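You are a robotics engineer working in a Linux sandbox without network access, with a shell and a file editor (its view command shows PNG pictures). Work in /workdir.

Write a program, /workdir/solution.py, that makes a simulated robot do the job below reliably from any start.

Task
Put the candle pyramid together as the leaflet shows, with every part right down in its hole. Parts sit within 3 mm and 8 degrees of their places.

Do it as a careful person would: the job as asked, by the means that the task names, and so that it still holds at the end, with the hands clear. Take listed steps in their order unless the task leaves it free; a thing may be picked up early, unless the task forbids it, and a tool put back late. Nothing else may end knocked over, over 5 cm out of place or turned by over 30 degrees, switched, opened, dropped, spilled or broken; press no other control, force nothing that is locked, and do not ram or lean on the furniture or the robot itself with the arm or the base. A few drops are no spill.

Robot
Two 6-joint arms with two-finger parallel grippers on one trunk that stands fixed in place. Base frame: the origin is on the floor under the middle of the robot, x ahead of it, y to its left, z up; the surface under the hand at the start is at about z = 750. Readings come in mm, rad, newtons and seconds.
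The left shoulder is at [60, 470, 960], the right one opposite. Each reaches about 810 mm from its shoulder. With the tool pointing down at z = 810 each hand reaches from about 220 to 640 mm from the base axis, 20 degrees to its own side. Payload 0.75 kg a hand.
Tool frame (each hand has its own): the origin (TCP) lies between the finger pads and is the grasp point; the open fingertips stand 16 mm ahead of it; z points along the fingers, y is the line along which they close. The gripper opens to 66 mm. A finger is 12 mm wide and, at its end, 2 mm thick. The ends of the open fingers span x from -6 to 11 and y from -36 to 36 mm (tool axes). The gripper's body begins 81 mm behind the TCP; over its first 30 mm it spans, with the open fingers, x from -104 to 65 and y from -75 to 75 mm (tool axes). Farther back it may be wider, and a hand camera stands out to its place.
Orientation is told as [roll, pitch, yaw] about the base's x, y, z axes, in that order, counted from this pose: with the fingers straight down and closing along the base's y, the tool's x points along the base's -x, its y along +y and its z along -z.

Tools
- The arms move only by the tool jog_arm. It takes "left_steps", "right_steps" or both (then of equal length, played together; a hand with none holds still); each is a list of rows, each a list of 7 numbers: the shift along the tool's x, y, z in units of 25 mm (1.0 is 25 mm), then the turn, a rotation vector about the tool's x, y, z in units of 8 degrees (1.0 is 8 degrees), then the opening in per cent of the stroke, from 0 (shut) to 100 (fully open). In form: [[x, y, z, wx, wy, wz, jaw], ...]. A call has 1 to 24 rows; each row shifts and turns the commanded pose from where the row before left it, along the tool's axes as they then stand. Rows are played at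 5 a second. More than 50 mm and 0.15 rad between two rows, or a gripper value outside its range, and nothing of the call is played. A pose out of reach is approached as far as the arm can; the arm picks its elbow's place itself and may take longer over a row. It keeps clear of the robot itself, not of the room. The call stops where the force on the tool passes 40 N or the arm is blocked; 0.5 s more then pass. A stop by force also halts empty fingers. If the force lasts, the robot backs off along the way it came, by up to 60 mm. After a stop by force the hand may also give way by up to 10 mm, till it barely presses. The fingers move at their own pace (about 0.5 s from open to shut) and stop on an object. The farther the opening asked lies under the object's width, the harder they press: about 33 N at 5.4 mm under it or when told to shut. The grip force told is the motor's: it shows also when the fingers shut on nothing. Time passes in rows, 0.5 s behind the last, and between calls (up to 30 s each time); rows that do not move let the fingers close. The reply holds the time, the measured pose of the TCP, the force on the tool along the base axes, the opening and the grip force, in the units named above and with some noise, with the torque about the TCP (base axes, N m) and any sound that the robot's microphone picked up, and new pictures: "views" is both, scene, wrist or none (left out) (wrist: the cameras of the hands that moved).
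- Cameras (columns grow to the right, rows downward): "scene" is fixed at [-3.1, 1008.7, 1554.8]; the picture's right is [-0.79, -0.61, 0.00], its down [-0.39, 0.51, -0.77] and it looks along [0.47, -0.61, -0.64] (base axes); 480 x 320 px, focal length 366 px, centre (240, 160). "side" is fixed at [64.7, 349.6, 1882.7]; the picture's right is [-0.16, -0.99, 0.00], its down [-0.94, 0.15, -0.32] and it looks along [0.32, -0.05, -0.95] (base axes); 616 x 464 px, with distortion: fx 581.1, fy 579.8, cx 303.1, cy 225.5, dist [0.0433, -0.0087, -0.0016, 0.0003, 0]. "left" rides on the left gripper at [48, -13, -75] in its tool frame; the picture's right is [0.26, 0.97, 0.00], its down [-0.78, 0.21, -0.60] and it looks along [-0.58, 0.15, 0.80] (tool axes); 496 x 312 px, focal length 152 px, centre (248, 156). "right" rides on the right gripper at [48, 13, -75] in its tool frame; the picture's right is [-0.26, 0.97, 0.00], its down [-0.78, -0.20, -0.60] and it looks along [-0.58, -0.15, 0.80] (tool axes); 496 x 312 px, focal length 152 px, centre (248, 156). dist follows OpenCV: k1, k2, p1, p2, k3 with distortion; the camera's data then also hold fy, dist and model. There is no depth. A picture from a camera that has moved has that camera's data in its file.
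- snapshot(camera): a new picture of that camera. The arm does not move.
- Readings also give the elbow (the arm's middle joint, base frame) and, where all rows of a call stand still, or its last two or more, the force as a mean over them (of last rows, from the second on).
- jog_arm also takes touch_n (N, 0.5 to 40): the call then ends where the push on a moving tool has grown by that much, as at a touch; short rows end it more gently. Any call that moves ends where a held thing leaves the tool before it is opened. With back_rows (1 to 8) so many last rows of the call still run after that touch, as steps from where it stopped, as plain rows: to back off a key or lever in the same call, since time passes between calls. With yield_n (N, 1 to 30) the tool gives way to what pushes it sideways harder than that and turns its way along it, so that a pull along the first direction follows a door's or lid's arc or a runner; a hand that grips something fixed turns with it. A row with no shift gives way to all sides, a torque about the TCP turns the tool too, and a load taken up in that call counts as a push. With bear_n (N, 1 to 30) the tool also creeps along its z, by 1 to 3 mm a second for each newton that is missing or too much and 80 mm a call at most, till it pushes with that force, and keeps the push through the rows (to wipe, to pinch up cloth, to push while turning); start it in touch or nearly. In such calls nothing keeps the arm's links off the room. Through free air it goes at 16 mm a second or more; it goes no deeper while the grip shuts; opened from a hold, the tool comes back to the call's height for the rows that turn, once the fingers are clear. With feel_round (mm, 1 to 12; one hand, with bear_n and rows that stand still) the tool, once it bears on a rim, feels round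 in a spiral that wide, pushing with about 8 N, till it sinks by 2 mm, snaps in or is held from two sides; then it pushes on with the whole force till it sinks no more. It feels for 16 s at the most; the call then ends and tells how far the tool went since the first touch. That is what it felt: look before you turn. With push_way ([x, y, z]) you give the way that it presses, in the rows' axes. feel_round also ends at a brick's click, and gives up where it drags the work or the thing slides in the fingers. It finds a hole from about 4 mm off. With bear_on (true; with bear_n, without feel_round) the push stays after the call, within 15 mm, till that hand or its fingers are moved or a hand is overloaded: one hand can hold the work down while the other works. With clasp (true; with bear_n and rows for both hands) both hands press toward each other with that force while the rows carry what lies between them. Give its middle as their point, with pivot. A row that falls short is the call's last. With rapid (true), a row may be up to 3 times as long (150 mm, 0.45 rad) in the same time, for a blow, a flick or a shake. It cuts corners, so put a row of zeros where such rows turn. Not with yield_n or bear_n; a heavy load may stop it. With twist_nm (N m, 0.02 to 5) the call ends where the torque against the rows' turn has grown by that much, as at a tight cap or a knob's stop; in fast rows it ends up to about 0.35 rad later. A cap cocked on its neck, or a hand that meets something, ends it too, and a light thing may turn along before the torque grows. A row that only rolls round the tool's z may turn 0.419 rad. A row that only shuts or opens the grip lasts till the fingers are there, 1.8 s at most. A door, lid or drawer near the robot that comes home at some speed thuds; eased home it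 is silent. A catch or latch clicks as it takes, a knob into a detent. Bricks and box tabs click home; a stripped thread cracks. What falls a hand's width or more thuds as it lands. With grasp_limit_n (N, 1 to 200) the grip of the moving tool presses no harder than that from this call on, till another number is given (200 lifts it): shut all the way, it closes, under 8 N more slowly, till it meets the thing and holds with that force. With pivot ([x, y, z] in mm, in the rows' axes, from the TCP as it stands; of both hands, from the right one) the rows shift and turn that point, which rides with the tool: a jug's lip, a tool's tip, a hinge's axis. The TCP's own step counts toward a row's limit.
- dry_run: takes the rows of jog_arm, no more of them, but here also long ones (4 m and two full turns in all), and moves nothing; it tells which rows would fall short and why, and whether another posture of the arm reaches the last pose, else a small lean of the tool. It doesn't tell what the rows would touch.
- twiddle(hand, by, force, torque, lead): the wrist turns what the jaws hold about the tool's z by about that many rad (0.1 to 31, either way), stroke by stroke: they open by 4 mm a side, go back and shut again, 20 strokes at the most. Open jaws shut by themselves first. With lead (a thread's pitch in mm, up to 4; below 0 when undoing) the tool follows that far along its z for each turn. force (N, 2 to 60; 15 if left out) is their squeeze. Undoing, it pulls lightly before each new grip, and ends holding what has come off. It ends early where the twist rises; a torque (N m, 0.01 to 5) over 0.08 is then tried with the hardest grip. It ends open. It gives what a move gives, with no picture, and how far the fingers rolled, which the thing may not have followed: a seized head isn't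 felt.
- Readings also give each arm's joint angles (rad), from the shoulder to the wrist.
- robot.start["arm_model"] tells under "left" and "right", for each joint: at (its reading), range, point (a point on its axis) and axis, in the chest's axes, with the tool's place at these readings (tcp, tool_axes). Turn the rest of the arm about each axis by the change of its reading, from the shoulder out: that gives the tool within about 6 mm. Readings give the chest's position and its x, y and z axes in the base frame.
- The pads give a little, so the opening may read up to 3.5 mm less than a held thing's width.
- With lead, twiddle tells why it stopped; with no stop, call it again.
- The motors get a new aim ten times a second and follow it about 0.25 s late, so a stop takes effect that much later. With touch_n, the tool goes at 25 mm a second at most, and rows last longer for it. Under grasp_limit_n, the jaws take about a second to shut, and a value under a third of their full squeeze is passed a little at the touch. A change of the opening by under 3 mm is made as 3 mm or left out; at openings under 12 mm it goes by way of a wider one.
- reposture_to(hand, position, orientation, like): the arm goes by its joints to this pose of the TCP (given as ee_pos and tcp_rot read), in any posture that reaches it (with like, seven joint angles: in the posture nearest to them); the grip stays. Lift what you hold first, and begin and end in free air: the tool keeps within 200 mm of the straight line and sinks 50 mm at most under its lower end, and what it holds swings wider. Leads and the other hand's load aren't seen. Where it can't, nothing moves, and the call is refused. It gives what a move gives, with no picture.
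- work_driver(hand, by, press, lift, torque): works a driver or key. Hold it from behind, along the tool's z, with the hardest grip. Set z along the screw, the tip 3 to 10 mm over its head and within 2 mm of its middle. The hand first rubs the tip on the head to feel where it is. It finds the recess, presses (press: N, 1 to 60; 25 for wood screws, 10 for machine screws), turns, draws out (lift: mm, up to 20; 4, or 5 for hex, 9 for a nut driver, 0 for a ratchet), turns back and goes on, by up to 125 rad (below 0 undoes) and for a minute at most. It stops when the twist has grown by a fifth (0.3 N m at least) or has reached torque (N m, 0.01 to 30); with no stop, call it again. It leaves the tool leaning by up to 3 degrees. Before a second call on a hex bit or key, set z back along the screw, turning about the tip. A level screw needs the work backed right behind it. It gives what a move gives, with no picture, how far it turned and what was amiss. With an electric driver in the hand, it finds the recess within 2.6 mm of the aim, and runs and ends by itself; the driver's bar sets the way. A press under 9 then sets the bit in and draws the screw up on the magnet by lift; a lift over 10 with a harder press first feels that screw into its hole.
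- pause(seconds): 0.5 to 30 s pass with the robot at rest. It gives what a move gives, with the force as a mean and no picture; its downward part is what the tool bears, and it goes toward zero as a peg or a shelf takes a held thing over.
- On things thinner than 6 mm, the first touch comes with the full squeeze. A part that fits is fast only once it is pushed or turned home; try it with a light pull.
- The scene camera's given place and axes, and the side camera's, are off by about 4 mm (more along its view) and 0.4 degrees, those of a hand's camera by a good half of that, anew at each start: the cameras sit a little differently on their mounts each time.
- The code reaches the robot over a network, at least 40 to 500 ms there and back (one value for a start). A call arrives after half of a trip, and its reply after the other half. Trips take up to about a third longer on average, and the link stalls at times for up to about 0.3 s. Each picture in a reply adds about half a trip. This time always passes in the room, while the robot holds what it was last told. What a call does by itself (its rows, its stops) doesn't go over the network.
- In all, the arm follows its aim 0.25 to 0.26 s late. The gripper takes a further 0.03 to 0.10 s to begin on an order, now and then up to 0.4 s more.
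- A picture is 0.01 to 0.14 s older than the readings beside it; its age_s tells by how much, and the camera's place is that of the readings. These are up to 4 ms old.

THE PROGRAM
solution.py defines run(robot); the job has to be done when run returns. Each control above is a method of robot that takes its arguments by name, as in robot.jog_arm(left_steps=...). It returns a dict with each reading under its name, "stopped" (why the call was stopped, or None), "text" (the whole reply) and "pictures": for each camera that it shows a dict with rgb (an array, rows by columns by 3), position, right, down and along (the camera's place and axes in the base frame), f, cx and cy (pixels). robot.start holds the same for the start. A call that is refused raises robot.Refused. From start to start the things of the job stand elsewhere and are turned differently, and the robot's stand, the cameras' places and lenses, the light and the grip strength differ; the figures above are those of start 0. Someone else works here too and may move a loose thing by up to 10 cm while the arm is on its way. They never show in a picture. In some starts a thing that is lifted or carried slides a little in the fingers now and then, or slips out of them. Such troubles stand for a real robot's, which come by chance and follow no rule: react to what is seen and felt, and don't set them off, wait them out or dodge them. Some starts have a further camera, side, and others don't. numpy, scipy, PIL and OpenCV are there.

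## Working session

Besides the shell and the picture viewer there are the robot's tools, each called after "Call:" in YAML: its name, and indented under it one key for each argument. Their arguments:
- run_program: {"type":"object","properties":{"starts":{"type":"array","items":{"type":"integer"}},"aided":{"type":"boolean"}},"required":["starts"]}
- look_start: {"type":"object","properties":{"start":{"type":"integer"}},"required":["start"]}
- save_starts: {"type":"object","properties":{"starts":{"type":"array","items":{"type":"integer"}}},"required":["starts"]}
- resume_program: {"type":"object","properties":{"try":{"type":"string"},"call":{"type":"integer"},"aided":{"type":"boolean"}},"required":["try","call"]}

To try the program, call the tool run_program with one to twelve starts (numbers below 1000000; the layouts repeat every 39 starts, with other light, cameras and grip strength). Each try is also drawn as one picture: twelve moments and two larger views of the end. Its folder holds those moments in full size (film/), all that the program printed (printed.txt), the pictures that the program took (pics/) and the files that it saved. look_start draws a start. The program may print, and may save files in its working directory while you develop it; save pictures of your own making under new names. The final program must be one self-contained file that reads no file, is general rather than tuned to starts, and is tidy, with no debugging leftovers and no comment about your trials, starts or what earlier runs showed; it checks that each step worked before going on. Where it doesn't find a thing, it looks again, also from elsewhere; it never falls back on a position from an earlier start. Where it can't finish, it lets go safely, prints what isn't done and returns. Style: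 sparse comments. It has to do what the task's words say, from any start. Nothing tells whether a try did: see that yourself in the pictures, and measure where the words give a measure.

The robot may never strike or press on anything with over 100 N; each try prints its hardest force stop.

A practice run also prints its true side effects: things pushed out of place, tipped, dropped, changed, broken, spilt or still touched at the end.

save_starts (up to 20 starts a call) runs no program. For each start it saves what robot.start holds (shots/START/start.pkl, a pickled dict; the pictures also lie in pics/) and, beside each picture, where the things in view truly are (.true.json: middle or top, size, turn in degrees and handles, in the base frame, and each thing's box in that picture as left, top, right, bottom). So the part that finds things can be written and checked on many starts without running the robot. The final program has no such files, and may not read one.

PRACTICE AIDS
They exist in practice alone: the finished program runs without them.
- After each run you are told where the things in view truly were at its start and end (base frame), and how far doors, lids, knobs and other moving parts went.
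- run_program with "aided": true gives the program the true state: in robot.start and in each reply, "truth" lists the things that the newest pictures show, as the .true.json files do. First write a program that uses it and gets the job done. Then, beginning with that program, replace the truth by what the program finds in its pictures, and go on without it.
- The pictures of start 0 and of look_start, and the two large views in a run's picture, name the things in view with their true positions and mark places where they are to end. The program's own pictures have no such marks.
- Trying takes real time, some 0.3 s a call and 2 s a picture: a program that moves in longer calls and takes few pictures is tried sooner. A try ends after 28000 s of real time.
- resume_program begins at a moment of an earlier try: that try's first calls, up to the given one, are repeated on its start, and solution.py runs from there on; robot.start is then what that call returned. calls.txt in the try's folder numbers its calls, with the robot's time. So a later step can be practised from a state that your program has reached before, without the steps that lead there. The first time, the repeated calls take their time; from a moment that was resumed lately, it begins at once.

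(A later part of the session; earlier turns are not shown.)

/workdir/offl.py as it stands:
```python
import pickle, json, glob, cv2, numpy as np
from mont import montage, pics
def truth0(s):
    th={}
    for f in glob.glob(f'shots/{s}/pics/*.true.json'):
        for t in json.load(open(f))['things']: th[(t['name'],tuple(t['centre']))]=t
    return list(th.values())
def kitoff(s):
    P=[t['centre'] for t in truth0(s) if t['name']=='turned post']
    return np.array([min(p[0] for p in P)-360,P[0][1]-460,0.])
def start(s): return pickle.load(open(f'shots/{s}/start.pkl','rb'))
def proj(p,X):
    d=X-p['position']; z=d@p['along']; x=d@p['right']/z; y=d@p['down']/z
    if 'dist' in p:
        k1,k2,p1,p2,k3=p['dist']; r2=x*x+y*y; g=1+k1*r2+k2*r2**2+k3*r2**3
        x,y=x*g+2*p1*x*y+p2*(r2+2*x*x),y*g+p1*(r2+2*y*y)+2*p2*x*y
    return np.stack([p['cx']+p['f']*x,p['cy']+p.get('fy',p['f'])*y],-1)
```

```bash
cd /workdir && cat src/f_paths.py src/g_find.py
```

```text
# ---------------------------------------------------------------- keeping clear

def finger_cloud():
    fine, coarse = FINGERS[1].surface(3.5)[0], FINGERS[1].surface(8.0)[0]
    return np.vstack([fine[fine[:, 2] > -5], coarse[coarse[:, 2] <= -5]])


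BACK_OFF, HOVER, SHOULDER = 40.0, 16.0, np.eye(6)[1]
PARKS = {'left': (300, 620, 1060), 'right': (300, -520, 1060)}
FINGER_CLOUD, PALM_CLOUD = finger_cloud(), PALM.surface(14.0)[0]


def finger_points(width):
    one = FINGER_CLOUD + (0, width / 2, 0)
    return np.vstack([one, one * (1, -1, 1)])


class Sweep:
    """How far a hand, with what it holds, keeps from everything else."""

    def __init__(self, cell, arm, width, held=None, ignore=(), extra=(), alone=False):
        self.arm = arm
        self.points = np.vstack([finger_points(width), PALM_CLOUD])
        self.margins = np.interp(self.points[:, 2], (-90, -50, 0, 18), (7, 3.5, 1.5, 0.5))
        if held is not None:
            self.points = np.vstack([self.points, held])
            self.margins = np.r_[self.margins, np.zeros(len(held))]
        self.floor = cell.kit.T[2, 3] - 12
        bodies = [(b.shape, b.world()) for b in (*cell.fixtures, cell.room, cell.stand)] + list(extra)
        bodies += [(p.kind.shape, p.world()) for p in cell.parts if p not in ignore and p.arm is not arm
                   and not (alone and p.arm)]
        if not alone:
            other = cell.other(arm)
            bodies += hand_bodies(other, other.q, other.width)
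        self.bodies = [(shape, inv(T), apply(T, shape.middle)) for shape, T in bodies]

    def room(self, q, T=None, enough=10.0):
        P = apply(self.arm.hand(q) if T is None else T, self.points)
        elbow, wrist = self.arm.frames(q)[1][2:4]
        P, margins = np.vstack([P, np.linspace(elbow, wrist, 8)]), np.r_[self.margins, np.full(8, 50)]
        least = min(enough, (P[:, 2] - self.floor - margins).min())
        for shape, back, middle in self.bodies:
            if least < -4:
                break
            near = dot(P - middle, P - middle) < (shape.radius + margins + least) ** 2
            if near.any():
                reach = margins[near].max() + least + 1
                least = min(least, (shape.distance(apply(back, P[near]), reach) - margins[near]).min())
        return least

    def passes(self, a, b, need, slack):
        """Whether the straight way in joint space keeps `need` mm clear; less is asked near the given tight postures."""
        lever, s = np.array([700, 700, 600, 330, 330, 110.0]), 0.0
        length = norm((b - a) * lever) + 1e-6
        while s < 1:
            q = a + (b - a) * s
            wanted = min([need] + [room - 1 + 0.08 * norm((q - at) * lever) for at, room in slack])
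            room = self.room(q, enough=45.0)
            if room < wanted:
                return False
            s += max(room - wanted / 2, 8) / length
        return True


def hand_bodies(arm, q, width):
    T = arm.hand(q)
    return [(PALM, T), *((s, T @ pose((0, side * width / 2, 0))) for side, s in FINGERS.items()),
            *((LINK, link) for link in arm.links(q))]


def sweep_now(cell, arm):
    part = cell.held(arm)
    width, held = (arm.width, apply(part.node.T, part.kind.points)) if part else (max(arm.width, arm.opening * 0.66), None)
    sweep = Sweep(cell, arm, width, held, extra=cell.hazards)
    return sweep if sweep.room(arm.q) > 0 else Sweep(cell, arm, width, held)


def route(sweep, start, goal):
    """Joint postures from start to goal that keep clear, by way of lifted ones where need be."""
    arm = sweep.arm
    slack = [(q, sweep.room(q, enough=30.0)) for q in (start, goal)]

    def lifted(q, height, way=0, jitter=0.0):
        T, up = arm.hand(q), None
        if way < 3:
            up = arm.solve(shifted(T, (Z + unit((arm.shoulder - T[:3, 3]) * (1, 1, 0)) * 0.3 * way) * height))
        if up is None or np.abs(up - q).max() > 1.2:
            up = q - SHOULDER * height / 450
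        return np.clip(up + RNG.normal(size=6) * (1, 1, 1, 1, 1, 0) * jitter, arm.low, arm.high)

    def ways():
        yield []
        for way, height in itertools.product((0, 3, 1), (40, 80, 130, 190)):
            yield [lifted(start, height, way), lifted(goal, height, way)]
        for n in range(45):
            heights, kinds = RNG.uniform((20, 70, 70, 20), (60, 260, 260, 60)), RNG.integers(0, 5, 2).repeat(2)
            yield [lifted(q, h, way, (h > 60) * n / 150) for q, h, way in zip((start, start, goal, goal), heights, kinds)]

    for need in 22, 12, 6, 2:
        for way in ways():
            way = [start, *way, goal]
            if all(sweep.passes(a, b, need, slack) for a, b in zip(way, way[1:])):
                return way
    raise Trouble('no clear way for the %s arm' % arm.side)


def travel(cell, arm, goal, short=False):
    """Goes to a posture; with `short`, only as far as there is ample room."""
    for _ in range(3):
        cell.resync(arm)
        sweep = sweep_now(cell, arm)
        way, path = route(sweep, arm.q, goal), []
        for a, b in zip(way, way[1:]):
            count = 2 + int(max(norm(arm.fk(a)[:3, 3] - arm.fk(b)[:3, 3]) / 26, np.abs(b - a).max() / 0.085))
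            path += [a + (b - a) * (0.5 * s + 1.5 * s * s - s ** 3) for s in np.arange(1, count + 1) / count]
        most = max(sweep.room(q, enough=31.0) for q in path[::3]) if short else 0
        while short and path and sweep.room(path[-1], enough=30.0) < min(30, most - 1):
            path.pop()
        if not path or cell.follow(arm, path) and np.abs(arm.q - path[-1]).max() < 2.5 * DEG:
            return
    raise Trouble('the %s arm is held up' % arm.side)


def solved(arm, T):
    q = arm.solve(T)
    if q is None:
        raise Trouble('out of the reach of the %s arm' % arm.side)
    return q


def first_reached(arm, goals):
    return next((T for T in goals if arm.solve(T) is not None), goals[-1])


def withdraw(cell, arm):
    """Draws a hand up or back out of a tight place."""
    cell.resync(arm)
    for _ in range(8):
        sweep, T = sweep_now(cell, arm), arm.hand()
        if sweep.room(arm.q) > 8:
            return
        goals = [shifted(T, 15 * way) for way in (Z, unit(Z - T[:3, 2]), -T[:3, 2])]
        rooms = [-99 if arm.solve(U) is None else sweep.room(arm.solve(U), U) for U in goals]
        slide(cell, arm, goals[0 if cell.held(arm) and rooms[0] > -99 else int(np.argmax(rooms))], 5.0)


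def park(cell, arm):
    q = solved(arm, pose(PARKS[arm.side], tool(0)))
    if np.abs(q - arm.q).max() > 0.1:
        travel(cell, arm, q)


def reach(cell, arm, goal, review):
    """Goes to the pose that goal() gives; on the way, with room still to spare, review() gets a fresh view."""
    travel(cell, arm, solved(arm, goal()), short=True)
    review(cell.look(arm))
    travel(cell, arm, solved(arm, goal()))


def slide(cell, arm, goal, step=8.0, tolerance=None, point=PAD, loose=np.zeros(3)):
    """Moves a point on the tool in a straight line, and then, if asked, trims till it is within the tolerance."""
    start = arm.hand() @ pose(point)
    d = gap(goal @ pose(point), start)
    length = max(norm(d[:3]), norm(d[3:]) * 200)
    count = 1 + int(length / step)
    path = [solved(arm, nudge(start, d * k / count) @ pose(-point)) for k in range(1, count + 1)]
    if np.abs(np.diff([arm.q, *path], axis=0)).max() > 0.7:
        raise Trouble('no straight way for the %s arm' % arm.side)
    if (length > 3 or not tolerance or not arm.in_step) and not cell.follow(arm, path):
        raise Trouble('the %s arm is held up' % arm.side)
    if tolerance:
        cell.settle(arm, path[-1], tolerance, point, loose)


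def back_off(cell, arm, way):
    goals = [shifted(arm.hand(), way * BACK_OFF * share) for share in (1, 0.75, 0.5, 0.3)]
    slide(cell, arm, first_reached(arm, goals), 6.0)


def vantage(cell, arm, target, distance, cost, sees=None):
    """A clear posture from which the hand's camera has the target in the open upper half of its picture."""
    sweep, found = Sweep(cell, arm, arm.width, extra=cell.hazards), []
    heading = math.atan2(*(target - arm.shoulder)[1::-1])
    for turn, slope, far, (u, v) in itertools.product(
            np.radians([0, -15, 15, -30, 30, -50, 50, -75, 75]), np.radians([5, 15, 25, 35, 45, 55, 65, 80]),
            distance * np.array([1, 1.3, 1.7, 2.3]), ((0, -0.3), (0, -0.6))):
        sight = rot(Z * (heading + turn)) @ (math.cos(slope), 0, -math.sin(slope))
        ray = arm.mount[:3, :3] @ unit((u, v, 1))
        R = tool(heading + turn, math.pi / 2 - slope - math.atan2(-ray[0], ray[2]))
        R = swing(R @ ray, sight) @ R
        T = pose(target - far * sight - R @ arm.mount[:3, 3], R)
        if arm.ik(T) is not None:
            found.append((cost(sight, far) + 0.2 * abs(turn) - 0.2 * v, len(found), T))
    for _, _, T in sorted(found):
        q = arm.solve(T)
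        if q is not None and sweep.room(q, T, 25.0) >= 25 and (sees is None or sees(apply(T, arm.mount[:3, 3]))):
            return q
    return None


# ---------------------------------------------------------------- finding parts

class Evidence:
    """For each material, how much better it would explain a view's pixels than the known things do."""

    LOG = np.round(50 * np.log(np.arange(256) / 255 + 0.15)).astype(np.int8)

    def __init__(self, view):
        self.view = view
        self.v, self.u = np.mgrid[0:view.rgb.shape[0]:2, 0:view.rgb.shape[1]:2]
        self.depth, self.colour = np.full(self.u.shape, 1e4, np.float32), np.full(self.u.shape, OTHER, np.uint8)
        self.add(view.bodies)

    def add(self, bodies):
        view, around = self.view, np.ones((3, 3), np.uint8)
        rays = view.rays(np.c_[self.u.ravel(), self.v.ravel()] + 0.5)
        depth, colour, _ = (a.reshape(self.u.shape) for a in cast([(b.shape, b.world()) for b in bodies], view.eye(), rays))
        nearer = depth < self.depth
        self.depth[nearer], self.colour[nearer] = depth[nearer], colour[nearer]
        self.free = cv2.erode(self.depth, around)
        colour, match = self.colour.repeat(2, 0).repeat(2, 1)[:len(view.rgb), :view.rgb.shape[1]], self.LOG[view.match]
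        known = np.full(colour.shape, -100, np.int8)
        for c in np.unique(colour):
            near = cv2.dilate((colour == c).astype(np.uint8), around) > 0
            known[near] = np.maximum(known[near], match[c][near] if c != OTHER else -35)
        self.gain = np.clip(match - known, -50, 50)

    def at(self, P, colours):
        """Gain at these points, the weight of the view there and the way to the camera."""
        uv, depth = self.view.project(P)
        u, v = (np.clip(uv[..., k] + 0.5, 0, self.view.size[k] - 1).astype(int) for k in (0, 1))
        sight = self.view.eye() - P
        far = np.sqrt(dot(sight, sight))
        seen = self.view.inside(uv, 0) & (depth > 20) & (far < self.free[v // 2, u // 2] + 6 + 0.03 * far)
        weight = seen * np.minimum(2 * self.view.f[0] / np.maximum(depth, 20), 1.8)
        return self.gain[colours, v, u] / 50, weight, sight / far[..., None]


LOW, PITCH = np.array([-300, -480, -10]), np.array([4, 4, 6])
VOXELS = (LOW + np.moveaxis(np.mgrid[:125, :235, :20], 0, -1) * PITCH).astype(np.float32)


class Finder:
    """Searches some views for parts that aren't known yet."""

    def __init__(self, cell, views):
        self.cell, self.views = cell, cell.dress(views)
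        self.evidence = [Evidence(view) for view in views]

    def score(self, kind, poses):
        """How well poses on the kit explain the views, from about -1 to 1."""
        poses = self.cell.kit.T @ poses
        P = kind.skin @ poses[:, :3, :3].transpose(0, 2, 1) + poses[:, None, :3, 3]
        N = kind.normals @ poses[:, :3, :3].transpose(0, 2, 1)
        total = weight = 0
        for e in self.evidence:
            if e.at(P[::7, ::9], MAT)[1].any():
                gain, seen, sight = e.at(P, kind.colours)
                w = seen * np.maximum(dot(N, sight), 0)
                total, weight = total + (w * gain).sum(1), weight + w.sum(1)
        return total / (weight + 0.08 * len(kind.skin)) + np.zeros(len(poses))

    def climb(self, kind, T, shift, turn):
        for scale in (1, 0.8, 0.6, 0.4, 0.25):
            d = RNG.normal(size=(120, 6)) * RNG.uniform(0.2, 1.2, (120, 1)) * scale
            d[0] = 0
            key = T @ pose(kind.key)
            poses = np.array([nudge(key, x) for x in d * np.r_[shift, np.radians(turn)]]) @ pose(-kind.key)
            score = self.score(kind, poses)
            T = poses[score.argmax()]
        return score.max(), T

    def volume(self, colour):
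        """The views' mean gain for a material at each voxel over the kit."""
        P = apply(self.cell.kit.T, VOXELS).astype(np.float32)
        total, weight = np.zeros((2, *P.shape[:3]), np.float32)
        for k in range(P.shape[2]):
            for e in self.evidence:
                gain, seen, _ = e.at(P[:, :, k], colour)
                total[:, :, k] += gain * seen
                weight[:, :, k] += seen
        return np.pad(np.moveaxis(total / (weight + 0.7), 2, 0), ((0, 0), (40, 40), (40, 40)), constant_values=-0.3)

    def guesses(self, kind, most=8):
        """The best poses among all that the part may rest in."""
        volume, points = self.volume(kind.colour), kind.skin[kind.colours == kind.colour][:40] - kind.key
        nx, ny = VOXELS.shape[:2]
        best, which, poses = np.full((nx, ny), -np.inf), np.zeros((nx, ny), int), []
        for R, level in itertools.product(kind.rests, (-7, 0, BOARD_TOP)):
            height = level - ((kind.points - kind.key) @ R[2]).min()
            for turn in range(0, 360 // (kind.folds or (1 if R[2, 2] < 0.99 else 360)), 12):
                Q = rot(Z * turn * DEG) @ R
                cells = np.rint((points @ Q.T + (height - LOW[2]) * Z) / PITCH).astype(int) + (40, 40, 0)
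                heat = sum(volume[k, i:i + nx, j:j + ny] for i, j, k in cells if 0 <= k < len(volume)) / len(cells)
                which[heat > best], best = len(poses), np.maximum(best, heat)
                poses.append(pose(height * Z - Q @ kind.key, Q))
        peaks = np.argwhere((best == cv2.dilate(best, np.ones((9, 9)))) & (best > 0))
        peaks = sorted(map(tuple, peaks), key=lambda p: -best[p])[:most]
        return [shifted(poses[which[p]], VOXELS[p][0] * (1, 1, 0)) for p in peaks]

    def confirm(self, kind, T, cov):
        """Fits a guess to the edges; gives the part and how well the views bear it out."""
        part = Part(kind, self.cell.kit.T @ T, cov, self.cell.kit)
        for view in self.views:
            view.bodies.append(part.node)
        views = nearest_views(self.views, part, 4)
        prior = about(cov, T[:3, :3] @ kind.key)
        part.cov = fit(views, [part.node], {part.node: (T, prior)}, ROUGH[2:] + FINE[:3])[part.node]
        edges, count = support(views, [part.node])
        for view in self.views:
            view.bodies.remove(part.node)
        colour = self.score(kind, part.node.T[None])[0]
        clash = any(p.kind.shape.distance(apply(inv(p.world()) @ part.world(), kind.points)).min() < -4
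                    for p in self.cell.parts)
        return part, 0 if clash or count < 15 or colour < 0.0 else edges + 0.5 * colour

    def accept(self, part):
        self.cell.parts.append(part)
        self.cell.dress(self.views)
        for e in self.evidence:
            e.add([part.node])

    def missing(self, kind):
        return kind.count - sum(part.kind is kind for part in self.cell.parts)

    def search(self):
        for kind in KINDS:
            for T, _ in kind.holders if kind not in (FIR, SNOWMAN) else ():
                if self.missing(kind) and self.score(kind, T[None])[0] > -0.1:
                    part, quality = self.confirm(kind, T, spread(1.5, 1.5))
                    if quality > 0.75:
                        self.accept(part)
        for least in (0.95, 0.68):
            for kind in KINDS:
                guesses = self.guesses(kind) + [T for T, _ in kind.holders] if self.missing(kind) else []
                while self.missing(kind):
                    climbed = sorted((self.climb(kind, T, (4, 4, 4), (7, 7, 7)) for T in guesses
                                      if self.score(kind, T[None])[0] > 0), key=lambda c: -c[0])
                    tried = [self.confirm(kind, U, spread(4, 7)) for score, T in climbed[:4] if score > 0.1
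                             for U in kind.look_alikes(T)]
                    part, quality = max(tried, key=lambda t: t[1], default=(None, 0))
                    if quality < least:
                        break
                    self.accept(part)


def nearest_views(views, part, most):
    """The views that show a part best."""
    rated = []
    for view in views:
        count = len(Edges(view, [part.node]).uv)
        if count > 8:
            rated.append((count * (1 if view.hand else 0.3), len(rated), view))
    return [view for _, _, view in sorted(rated, reverse=True)[:most]]


def about(cov, point):
    """The covariance of a pose whose errors are given as shifts and turns about a point at this offset from its origin."""
    A = np.eye(6)
    A[:3, 3:] = cross(point, np.eye(3)).T
    return A @ cov @ A.T
```

```bash
cd /workdir && cat src/h_plan.py dev_trace.py
```

```text
# ---------------------------------------------------------------- choosing grasps

def awkwardness(arm, q):
    near_limit = np.maximum(0.25 - np.minimum(q - arm.low, arm.high - q), 0).sum()
    return 6 * near_limit + 0.35 * abs(q[3]) + 0.12 * abs(q[5]) + 3 * max(0.75 - q[2], 0) + 2 * max(0.5 - q[4], 0)


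def bad_memories(cell, hand):
    return sum(1.5 for T in cell.failed if norm(hand[:3, 3] - T[:3, 3]) < 12 and norm(gap(hand, T)[3:]) < 18 * DEG)


class Stance:
    """How an arm takes or leaves a part: the grasp, the part's pose, the opening and the clear way in and out."""

    def __init__(self, site, grasp, T, opening, way, cost):
        self.arm, self.rise = site.arm, site.rise
        self.grasp, self.T, self.opening, self.way, self.cost = grasp, T, opening, way, cost


def clearance(cell, part, T, within=10.0, ignore=()):
    """The least distance of a part at this pose from the kit and the other parts."""
    P = apply(T, part.kind.points)
    bodies = [(b.shape, b.world()) for b in (*cell.fixtures, cell.room)]
    bodies += [(p.kind.shape, p.world()) for p in cell.parts if p is not part and p not in ignore]
    return min(shape.distance(apply(inv(U), P), within).min() for shape, U in bodies)


class Site:
    """A pose of a part, with the stances that an arm has there.

    `rise` is how far the part is lifted out or lowered in, and `aimed` tells that its tip has to be in view."""

    def __init__(self, cell, arm, part, T, rise=10.0, spins=None, ignore=()):
        self.cell, self.arm, self.part, self.T = cell, arm, part, T
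        self.spins, self.ignore = part.kind.spins() if spins is None else spins, [part, *ignore]
        clear = (h for h in np.arange(rise, 160, 6) if clearance(cell, part, shifted(T, Z * h), ignore=ignore) > 6)
        self.rise = rise and next(clear, 160)
        self.sweeps, self.reached, self.best, self.aimed = {}, {}, {}, False

    def sweep(self, width, with_part):
        if (width, with_part) not in self.sweeps:
            extra = [(self.part.kind.shape, self.T)] if with_part else []
            self.sweeps[width, with_part] = Sweep(self.cell, self.arm, width, None, self.ignore, extra, alone=True)
        return self.sweeps[width, with_part]

    def reachable(self, grasp):
        if grasp not in self.reached:
            arm, found = self.arm, []
            tip = inv(grasp.T @ arm.mount)[:3, 3]
            blind = self.aimed * min(max(math.atan2(abs(tip[1]), tip[2]) / DEG - 42, 0) / 10, 2.5) ** 2
            for a in self.spins:
                q = arm.ik(self.T @ spin(a) @ grasp.T)
                if q is not None and (q > arm.low).all() and (q < arm.high).all():
                    found.append((blind + awkwardness(arm, q) + bad_memories(self.cell, self.T @ spin(a) @ grasp.T), a))
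            self.reached[grasp] = sorted(found)
        return self.reached[grasp]

    def bound(self, grasp):
        found = self.reachable(grasp)
        return found[0][0] if found else math.inf

    def stance(self, grasp):
        if grasp not in self.best:
            best = None
            for cost, a in self.reachable(grasp):
                if best and cost >= best.cost:
                    break
                found = self.check(grasp, self.T @ spin(a), cost)
                if found and (best is None or found.cost < best.cost):
                    best = found
            self.best[grasp] = best
        return self.best[grasp]

    def room(self, sweep, hand, moves, enough):
        """The least room of the hand at these shifts of its pose; negative where the arm doesn't reach."""
        for move in (moves[-1], *moves[:-1]):
            T = shifted(hand, move)
            q = self.arm.solve(T)
            reached = q is not None and q[2] > 0.5 and np.minimum(q - self.arm.low, self.arm.high - q).min() > 0.02
            enough = sweep.room(q, T, enough) if reached else -9.0
            if enough < 0:
                break
        return enough

    def check(self, grasp, T, cost):
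        hand = T @ grasp.T
        lifts = np.outer(np.linspace(0, self.rise, 2 + int(self.rise / 15)), Z)
        held = self.room(self.sweep(grasp.width, False), hand, lifts, 6.0)
        best = None
        for spare, extra in ((20, 0), (13, 0.4), (8, 1)) if held >= 0 else ():
            opening = min(grasp.width + spare, 66)
            for way in (-hand[:3, 2], unit(Z - hand[:3, 2]), Z):
                room = self.room(self.sweep(opening, True), hand, np.outer((0, 0.25, 0.6, 1), way * BACK_OFF), held)
                if room >= 0:
                    total = cost + extra + 3 * (1 - room / 6) ** 2
                    if best is None or total < best.cost:
                        best = Stance(self, grasp, T, opening, way, total)
                    if room >= 2:
                        return best
        return best


def transfer(source, target, limit=math.inf):
    """The cheapest grasp that works at both sites: its cost and the two stances."""
    best = None
    bounds = [(g.cost + source.bound(g) + target.bound(g), k) for k, g in enumerate(source.part.kind.grasps)]
    for bound, k in sorted(bounds):
        if bound >= limit:
            break
        grasp = source.part.kind.grasps[k]
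        take = source.stance(grasp)
        leave = take and target.stance(grasp)
        if leave and grasp.cost + take.cost + leave.cost < limit:
            limit = grasp.cost + take.cost + leave.cost
            best = limit, take, leave
    return best


def seats_of(cell, kind):
    """Where parts of this kind belong."""
    home = {part.kind: part.node for part in cell.parts if part.seat}
    if kind in (FIR, SNOWMAN):
        return [Seat(pose((x, 0, 19.3)), [8], home[DISC], True) for x in (PEG_AT, -PEG_AT) if DISC in home]
    if kind is VANE:
        return [Seat(spin(k * math.pi / 3) @ pose((SLOT_AT, 0, 146.2)), [15], home[HUB], True)
                for k in range(6) if HUB in home]
    at, gates = {DISC: ((0, 0, 6.7), [18.4]), POST: ((POST_AT, POST_AT, 4.8), [15]), CROSS: ((0, 0, 129.3), [18]),
                 CANDLE: ((CUP_AT, 0, 21.5), [12.4]), HUB: ((0, 0, 38.7), [101.1, 17])}[kind]
    return [Seat(pose(apply(spin(a), at)), gates, cell.base, True) for a in QUARTERS[:kind.count]]


def vacant(cell, part, seats):
    others = [p.world()[:3, 3] for p in cell.parts if p is not part]
    return [seat for seat in seats if all(norm(seat.world()[:3, 3] - at) > 12 for at in others)]


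def in_the_way(cell, kind, seat):
    """The loose parts that lie in a seat or over it."""
    P = np.vstack([apply(seat.world(), kind.points) + Z * h for h in (0, 12, 24)])
    return [p for p in cell.parts if not p.seat and p.kind.shape.distance(apply(inv(p.world()), P), 2.0).min() < 1]


def in_holder(part):
    """The pose of the holder in which a part stands, or None."""
    T = part.node.T
    return next((U for U, _ in part.kind.holders
                 if norm(T[:3, 3] - U[:3, 3]) < 5 and angle(T[:3, 2], U[:3, 2]) < 8 * DEG), None)


def holders_of(cell, part):
    seats = [Seat(spin(1, rotvec(swing(T[:3, 2], Z)), apply(T, -8 * Z)) @ T, [depth], cell.kit)
             for T, depth in part.kind.holders if norm(gap(T, part.node.T)[:3]) > 5]
    return [seat for seat in vacant(cell, part, seats)
            if clearance(cell, part, shifted(seat.world(), Z * (seat.gates[0] + 8))) > 4]


def spots_of(cell, part, R, most):
    """Free places on the mat to lay a part at, tipped by R; those that suit both arms come first."""
    kind, found = part.kind, []
    height = 1 - (kind.points @ R[2]).min()
    for x, y, turn in itertools.product(range(-200, 50, 40), range(-400, 400, 40), range(0, 360, 30)):
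        Q = rot(Z * turn * DEG) @ R
        T = pose((x, y, height) - Q @ kind.key * (1, 1, 0), Q)
        P = apply(T, kind.points[::6]) * (1, 1, 0)
        if P[:, 0].min() > MAT_X[0] + 10 and KIT.distance(P + 13 * Z, 13.0).min() > 12.5:
            far = [norm(apply(cell.kit.T @ T, (0, 0, 0)) - arm.shoulder) for arm in cell.arms]
            found.append((max(far) + RNG.uniform(0, 60), len(found), Seat(T, [], cell.kit)))
    free = (seat for _, _, seat in sorted(found) if clearance(cell, part, shifted(seat.world(), Z * 20), 20.0) > 18)
    return list(itertools.islice(free, most))


def site_at(cell, arm, part, seat):
    rise = (seat.gates[0] if seat.gates else 0) + HOVER - seat.drop
    turning = [p for p in cell.parts if seat.turn and p.node.parent is seat.on]
    site = Site(cell, arm, part, shifted(seat.world(), Z * seat.drop), rise, None if seat.gates else [0.0], turning)
    site.aimed = bool(seat.gates)
    return site


class Move:
    """A part's way from where it is to a seat, in one grasp."""

    def __init__(self, part, seat, cost, take, leave):
        self.part, self.seat, self.cost, self.take, self.leave = part, seat, cost, take, leave
        self.fair = cost < (9.0 if seat.final else 11.5)


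class Planner:
    """Finds the next move, by way of a holder or the mat where no single grasp will do."""

    GOOD, RELAY = 4.5, 1.5

    def __init__(self, cell):
        self.cell, self.sites = cell, {}

    def site(self, arm, part, seat):
        if (arm, part, seat) not in self.sites:
            self.sites[arm, part, seat] = (site_at(self.cell, arm, part, seat) if seat else
                                           Site(self.cell, arm, part, part.world()))
        return self.sites[arm, part, seat]

    def direct(self, part, seat, limit=math.inf, source=None):
        best = None
        for arm, extra in zip(self.cell.arms, (seat.cost, seat.cost + 0.5)):
            found = transfer(self.site(arm, part, source), self.site(arm, part, seat), limit - extra)
            if found:
                limit = found[0] + extra
                best = Move(part, seat, limit, *found[1:])
        return best

    def relayed(self, part, seats, stops, limit):
        best = None
        for stop in stops:
            first = self.direct(part, stop, limit - self.RELAY)
            for seat in seats if first else ():
                second = self.direct(part, seat, limit - self.RELAY - first.cost, stop)
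                if second:
                    limit = first.cost + self.RELAY + second.cost
                    best = Move(part, stop, limit, first.take, first.leave)
            if limit < 2 * self.GOOD - 1:
                break
        return best

    def plan(self, parts, seats):
        """The first move toward bringing one of the parts to one of the seats."""
        best = None
        for part, seat in itertools.product(parts, seats):
            best = self.direct(part, seat, best.cost if best else math.inf) or best
        for part in parts if not best or best.cost > self.GOOD else ():
            best = self.relayed(part, seats, holders_of(self.cell, part), best.cost if best else math.inf) or best
        return best

    def detour(self, parts, seats, limit):
        """A first move by way of the mat; from there it may take a holder as well to get to a seat."""
        for part in parts:
            if part.kind.lying is not None and part.moves < 4:
                spots = spots_of(self.cell, part, part.kind.lying, 150)
                best = self.relayed(part, seats, spots, limit)
                if not best and limit == math.inf and in_holder(part) is None:
                    best = self.relayed(part, holders_of(self.cell, part), spots, limit)
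                if best:
                    return best
        return None


import time as _T
_T0 = _T.time()
MOST_MISHAPS = 6
_LOG = []
def _say(*a):
    s = ' '.join(x if isinstance(x, str) else 'None' if x is None else np.array2string(np.round(np.asarray(x, float), 2 if np.ndim(x) == 0 else 1) + 0.0, separator=',', max_line_width=200, formatter={'all': lambda v: '%g' % v}) for x in a)
    s = '%d %s' % (getattr(_ROBOT[0], 'n', 0), s)
    _LOG.append(s)
    if type(_ROBOT[0]).__name__ != 'Replay':
        with open('trace.txt', 'a') as f: f.write(s + '\n')
_ROBOT = [None]
def _wrap(owner, name, after, before=None):
    f = owner[name] if isinstance(owner, dict) else getattr(owner, name)
    def g(*a, **k):
        if before: before(*a, **k)
        try: r = f(*a, **k)
        except Exception as e:
            if not hasattr(e, 'said'):
                import traceback
                e.said = 1; _say('! TROUBLE', str(e) if isinstance(e, Trouble) else traceback.format_exc(), 'in', '>'.join(x.name for x in traceback.extract_tb(e.__traceback__) if x.name != 'g'))
            raise
        if after: after(r, *a, **k)
        return r
    if isinstance(owner, dict): owner[name] = g
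    else: setattr(owner, name, g)
def _tilt(T): return angle(T[:3, 2], Z) / DEG
def _inhand(p, g):
    d = gap(grasp_now(p, g).T @ pose(PAD), g.T @ pose(PAD)); R = g.T[:3, :3]
    return np.r_[d[:3] @ R, d[3:] @ R / DEG]
def _obs(r, i, pressed=False):
    arc = i.arm.jacobian(i.arm.q, i.part.node.T[:3, 3])[:3, 1]; g = min(i.seat.gates or [0], key=lambda g: abs(g - r[2]))
    if not pressed and r[2] - g < 9: r = np.r_[(r + arc * (g - 0.5 - r[2]) / arc[2])[:2], r[2]]
    _say(' P' if pressed else ' o', r, 't', round(_tilt(i.part.node.world()), 1), 's', _S[-1], *(('off', i.offset[:2]) if i.offset.any() else ()))
_G = globals(); _S = [None]
_wrap(Cell, '__init__', None, lambda c, r: _ROBOT.__setitem__(0, r))
_wrap(Cell, 'call', lambda r, c, name, **k: r.get('stopped') and _say('! stopped', r['stopped']))
_wrap(Cell, 'look', lambda v, c, arm, *a, **k: None if v.sure else _say('! unsure look', v.score))
_wrap(Cell, 'forget', None, lambda c, p: _say('! forget', p.kind.name))
_wrap(_G, 'track', lambda r, *a, **k: _S.append(r))
_wrap(_G, 'take', lambda r, c, p, s: _say(' taken', 'w', s.arm.width, _inhand(p, s.grasp), 's', _S[-1]) if r else _say('! replan'),
      lambda c, p, s: _say('== take', p.kind.name, s.arm.side[0], (inv(c.kit.T) @ p.world())[:3, 3].round(), 'tilt', round(_tilt(p.world())), 'g', apply(s.grasp.T, PAD).round()[::2], round(_tilt(s.grasp.T @ spin(math.pi, X))), 'tool', round(180 - _tilt(s.T @ s.grasp.T)), 'c', round(s.cost, 1), 't', round(s.arm.reply['time']), 'wall', round(_T.time() - _T0), round(_T.process_time()), 'base', c.base.T[:2, 3]))
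_wrap(Insertion, 'observe', _obs)
_wrap(Insertion, 'sink', lambda r, i, h: _say(' sunk' if r else ' STUCK', i.miss()))
_wrap(Insertion, 'run', None, lambda i: _say('-- leave', 'final' if i.seat.final else 'relay', (inv(i.cell.kit.T) @ i.seat.world())[:3, 3].round(), 'tool', round(180 - _tilt(i.stance.T @ i.stance.grasp.T)), 'c', round(i.stance.cost, 1)))
_wrap(_G, 'seated', lambda r, c, v, p, s, strict=False: (r and len(v) > 2) or _say(' seated' if r else ' doubt' if strict else '! NOT SEATED', p.kind.name, p.world()[:3, 3] - s.world()[:3, 3], 't', round(_tilt(p.world()), 1), 's', _S[-1]))
_wrap(_G, 'drag', lambda r, c, s: _say('== dragged', c.kit.T[:2, 3], math.atan2(c.kit.T[1, 0], c.kit.T[0, 0]) / DEG), lambda c, s: _say('== drag', s, 'from', c.kit.T[:2, 3]))
_wrap(Job, 'survey', lambda r, j: _say('== survey', len(j.cell.parts), 'seated', sum(p.seat is not None for p in j.cell.parts)))
_wrap(_G, 'straighten', lambda r, c, p, t=0: _say('== straightened', lean(p), math.atan2(*p.world()[1::-1, 0]) / DEG), lambda c, p, t=0: _say('== straighten', p.kind.name, lean(p), 'turn', t / DEG, math.atan2(*p.world()[1::-1, 0]) / DEG))
_wrap(Job, 'audit', lambda r, j: _say('== audit', [lean(p) for p in j.cell.parts if p.kind in (CROSS, HUB) and p.seat], sum(p.seat is not None for p in j.cell.parts)))
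_wrap(Cell, 'check_kit', lambda r, c: r or _say('! kit moved', c.kit.T[:2, 3]))
for _n in ('step', 'recover'): _wrap(Job, _n, None)
for _n in ('put_away', 'let_go'): _wrap(Job, _n, None, lambda j, a, p, n=_n: _say('!', n))
```

```bash
cd /workdir && cat dev.py dev_log.py trc.sh sm.py
```

```text
import glob, pickle, sys, time, os
exec(compile(''.join(open(f).read() for f in sorted(glob.glob('/workdir/src/?_*.py'))),'all.py','exec'))
import offl
from mont import montage
np.set_printoptions(suppress=True,linewidth=200,precision=2)
def rec(run):
    f=open(f'{run}/rec.pkl','rb'); out=[]
    try:
        while 1: out.append(pickle.load(f))
    except EOFError: return out
def dec(o):
    if isinstance(o,dict) and o.get('pictures'): o=dict(o,pictures={c:dict(p,rgb=cv2.imdecode(p['rgb'],1)) if p['rgb'].ndim<3 else p for c,p in o['pictures'].items()})
    return o
def draw(view,targets=None,sc=2,crop=None,dots=True):
    im=cv2.resize((255*(view.rgb/255.)**0.8).astype(np.uint8),None,fx=sc,fy=sc,interpolation=cv2.INTER_CUBIC)
    e=Edges(view,[b for b in view.bodies if b.shape not in (ROOM,LINK,PALM)] if targets is None else targets)
    if len(e.uv) and dots:
        r,q=e.search(2)
        for uv,a,b in zip(e.uv,r,q):
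            u,v=np.round((uv+0.5)*sc-0.5).astype(int); im[v-(sc>1.5):v+1,u-(sc>1.5):u+1]=(0,255,255) if abs(a)<.9 and b>.25 else (255,0,255)
    if crop: im=im[int(crop[1]*sc):int(crop[3]*sc),int(crop[0]*sc):int(crop[2]*sc)].copy()
    return im
class Done(BaseException): pass
class Replay:
    class Refused(Exception): pass
    def __init__(s,run,stop=None): s.R=rec(run); s.start=dec(s.R[0][2]); s.n=0; s.stop=min(stop or 10**6,len(s.R)-1); s.bad=0
    def __getattr__(s,name):
        def f(**k):
            if s.n>=s.stop: raise Done()
            s.n+=1; n,kk,o=s.R[s.n]
            if n!=name or set(k)!=set(kk) or any(np.shape(k[a])!=np.shape(kk[a]) for a in k):
                if not s.bad: print('DIVERGED at',s.n,name,n)
                s.bad+=1
                if n!=name: raise Done()
            if isinstance(o,str): raise s.Refused(o)
            return dec(o)
        return f
def replay(run,stop=None,patch=None,quiet=True,src=None):
    import io,contextlib
    G={'__name__':'sol'}; exec(compile(open(src or run+'/solution.py').read(),'sol.py','exec'),G); r=Replay(run,stop); G['ROBOT']=r
    if patch: patch(G)
    cwd=os.getcwd(); os.chdir('/tmp')
    try:
        with contextlib.redirect_stdout(io.StringIO() if quiet else sys.stdout): G['run'](r)
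    except Done as e:
        tb=e.__traceback__; G['FRAMES']=[]
        while tb: G['FRAMES'].append(tb.tb_frame); tb=tb.tb_next
    except Exception as e: print('ended by',repr(e))
    finally: os.chdir(cwd)
    if r.bad: print('diverged',r.bad)
    return G

def _shapes(): return [KIT, BASE, ROOM, STAND, LINK, PALM, FINGERS[1], FINGERS[-1], UNSEEN] + [k.shape for k in KINDS]
class _U(pickle.Unpickler):
    def persistent_load(s,p):
        return {'class':lambda:globals()[p[1]],'kind':lambda:next(k for k in KINDS if k.name==p[1]),'shape':lambda:_shapes()[p[1]],'none':lambda:None}[p[0]]()
def state(run,call,step=False):
    """The job as it stood at the last dump at or before this call."""
    import io
    f=open('runs/%s/states.pkl'%run,'rb'); last=None
    while 1:
        try: n,st,b=pickle.load(f)
        except EOFError: break
        if n>call: break
        if st or not step: last=b
    return _U(io.BytesIO(last)).load()
def pictures(run,calls):
    f=open('runs/%s/rec.pkl'%run,'rb'); out={}
    for n in range(max(calls)+1):
        o=pickle.load(f)[2]
        if n in calls: out[n]=dec(o)['pictures']
    return out
def view_at(run,n,pic=None):
    j=state(run,n); c=j.cell; (name,p),=(pic or pictures(run,[n])[n]).items()
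    if name in c.fixed: return j,View(p,c.fixed[name],c.mat(name,p),c.stage())
    arm=getattr(c,name); T=arm.node.T; bodies=[b for b in c.stage() if b is not arm.body]; arm.node.T=T
    return j,View(p,Node(arm.mount,arm.node),c.mat(name,p),bodies,arm.node)


import pickle as _pk, time as _tm
class _Rec:
    def __init__(s, robot):
        s._r, s.start, s.Refused, s._f, s.n = robot, robot.start, robot.Refused, open('rec.pkl', 'wb'), 0
        s._put('start', {}, robot.start)
    def _put(s, name, k, o):
        if isinstance(o, dict) and o.get('pictures'):
            o = dict(o, pictures={c: dict(p, rgb=cv2.imencode('.png', p['rgb'])[1]) for c, p in o['pictures'].items()})
        _pk.dump((name, k, o), s._f); s._f.flush()
    def __getattr__(s, name):
        def f(**k):
            s.n += 1
            try: o = getattr(s._r, name)(**k)
            except s.Refused as e: s._put(name, k, str(e)); raise
            s._put(name, k, o); return o
        return f
_run = run
def run(robot):
    _run(robot if type(robot).__name__ == 'Replay' else _Rec(robot))


class _P(_pk.Pickler):
    def persistent_id(s, o):
        if isinstance(o, type) and _G.get(o.__name__) is o: return ('class', o.__name__)
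        if isinstance(o, Kind): return ('kind', o.name)
        if isinstance(o, Shape): return ('shape', _shapes().index(o))
        if isinstance(o, _Rec) or isinstance(o, dict) and ('pictures' in o or 'text' in o): return ('none', 0)
def _shapes(): return [KIT, BASE, ROOM, STAND, LINK, PALM, FINGERS[1], FINGERS[-1], UNSEEN] + [k.shape for k in KINDS]
_JOB = [None, None]
def _dump(c, name, **k):
    if _JOB[1] == 'snapshot' or name == 'step':
        import io
        b = io.BytesIO(); _P(b).dump(_JOB[0])
        with open('states.pkl', 'ab') as f: _pk.dump((c.robot.n, name == 'step', b.getvalue()), f)
    _JOB[1] = name
_wrap(Job, '__init__', None, lambda j, r: _JOB.__setitem__(0, j))
_wrap(Cell, 'call', None, _dump)
_wrap(Job, 'step', None, lambda j: _dump(j.cell, 'step'))
trc () 
{ 
    awk -v a=$2 -v b=$3 '$1>=a && $1<=b' runs/$1/trace.txt | sed -E 's/ s 0\.[0-9]+//; s/  +/ /g' | awk '{ if ($2=="o"||$2=="P") printf "%s; ", $0; else printf "\n%s\n", $0 }' | grep -v '^$'
}
import sys,re,glob
# sm.py run-prefix: one line a move
for d in sorted(glob.glob('runs/%s*'%sys.argv[1])):
    out=[]; cur=None
    try: L=open(d+'/trace.txt').read().split('\n')
    except OSError: continue
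    for l in L:
        n,_,s=l.partition(' ')
        if s.startswith('== take'): w=s.split(); cur=[n,w[2][:4]+('R' if ' r [' in s else ''),0,0,'']; out.append(cur)
        elif s.startswith('==') or s.startswith('!'): out.append([n,'\n   '+n+' '+s[:150]+'\n  ']); 
        elif cur is None: pass
        elif s.startswith('-- leave relay'): cur[1]+='>'
        elif s.startswith(' o '): cur[2]+=1
        elif s.startswith(' P '): cur[3]+=1
        elif s.startswith(' STUCK'): cur[4]+='s'
    print(d[5:],re.sub(r'\n\s+\n','\n',' '.join(o[1] if len(o)==2 else '%s@%s:%d/%d%s'%(o[1],o[0],*o[2:]) for o in out)))
```

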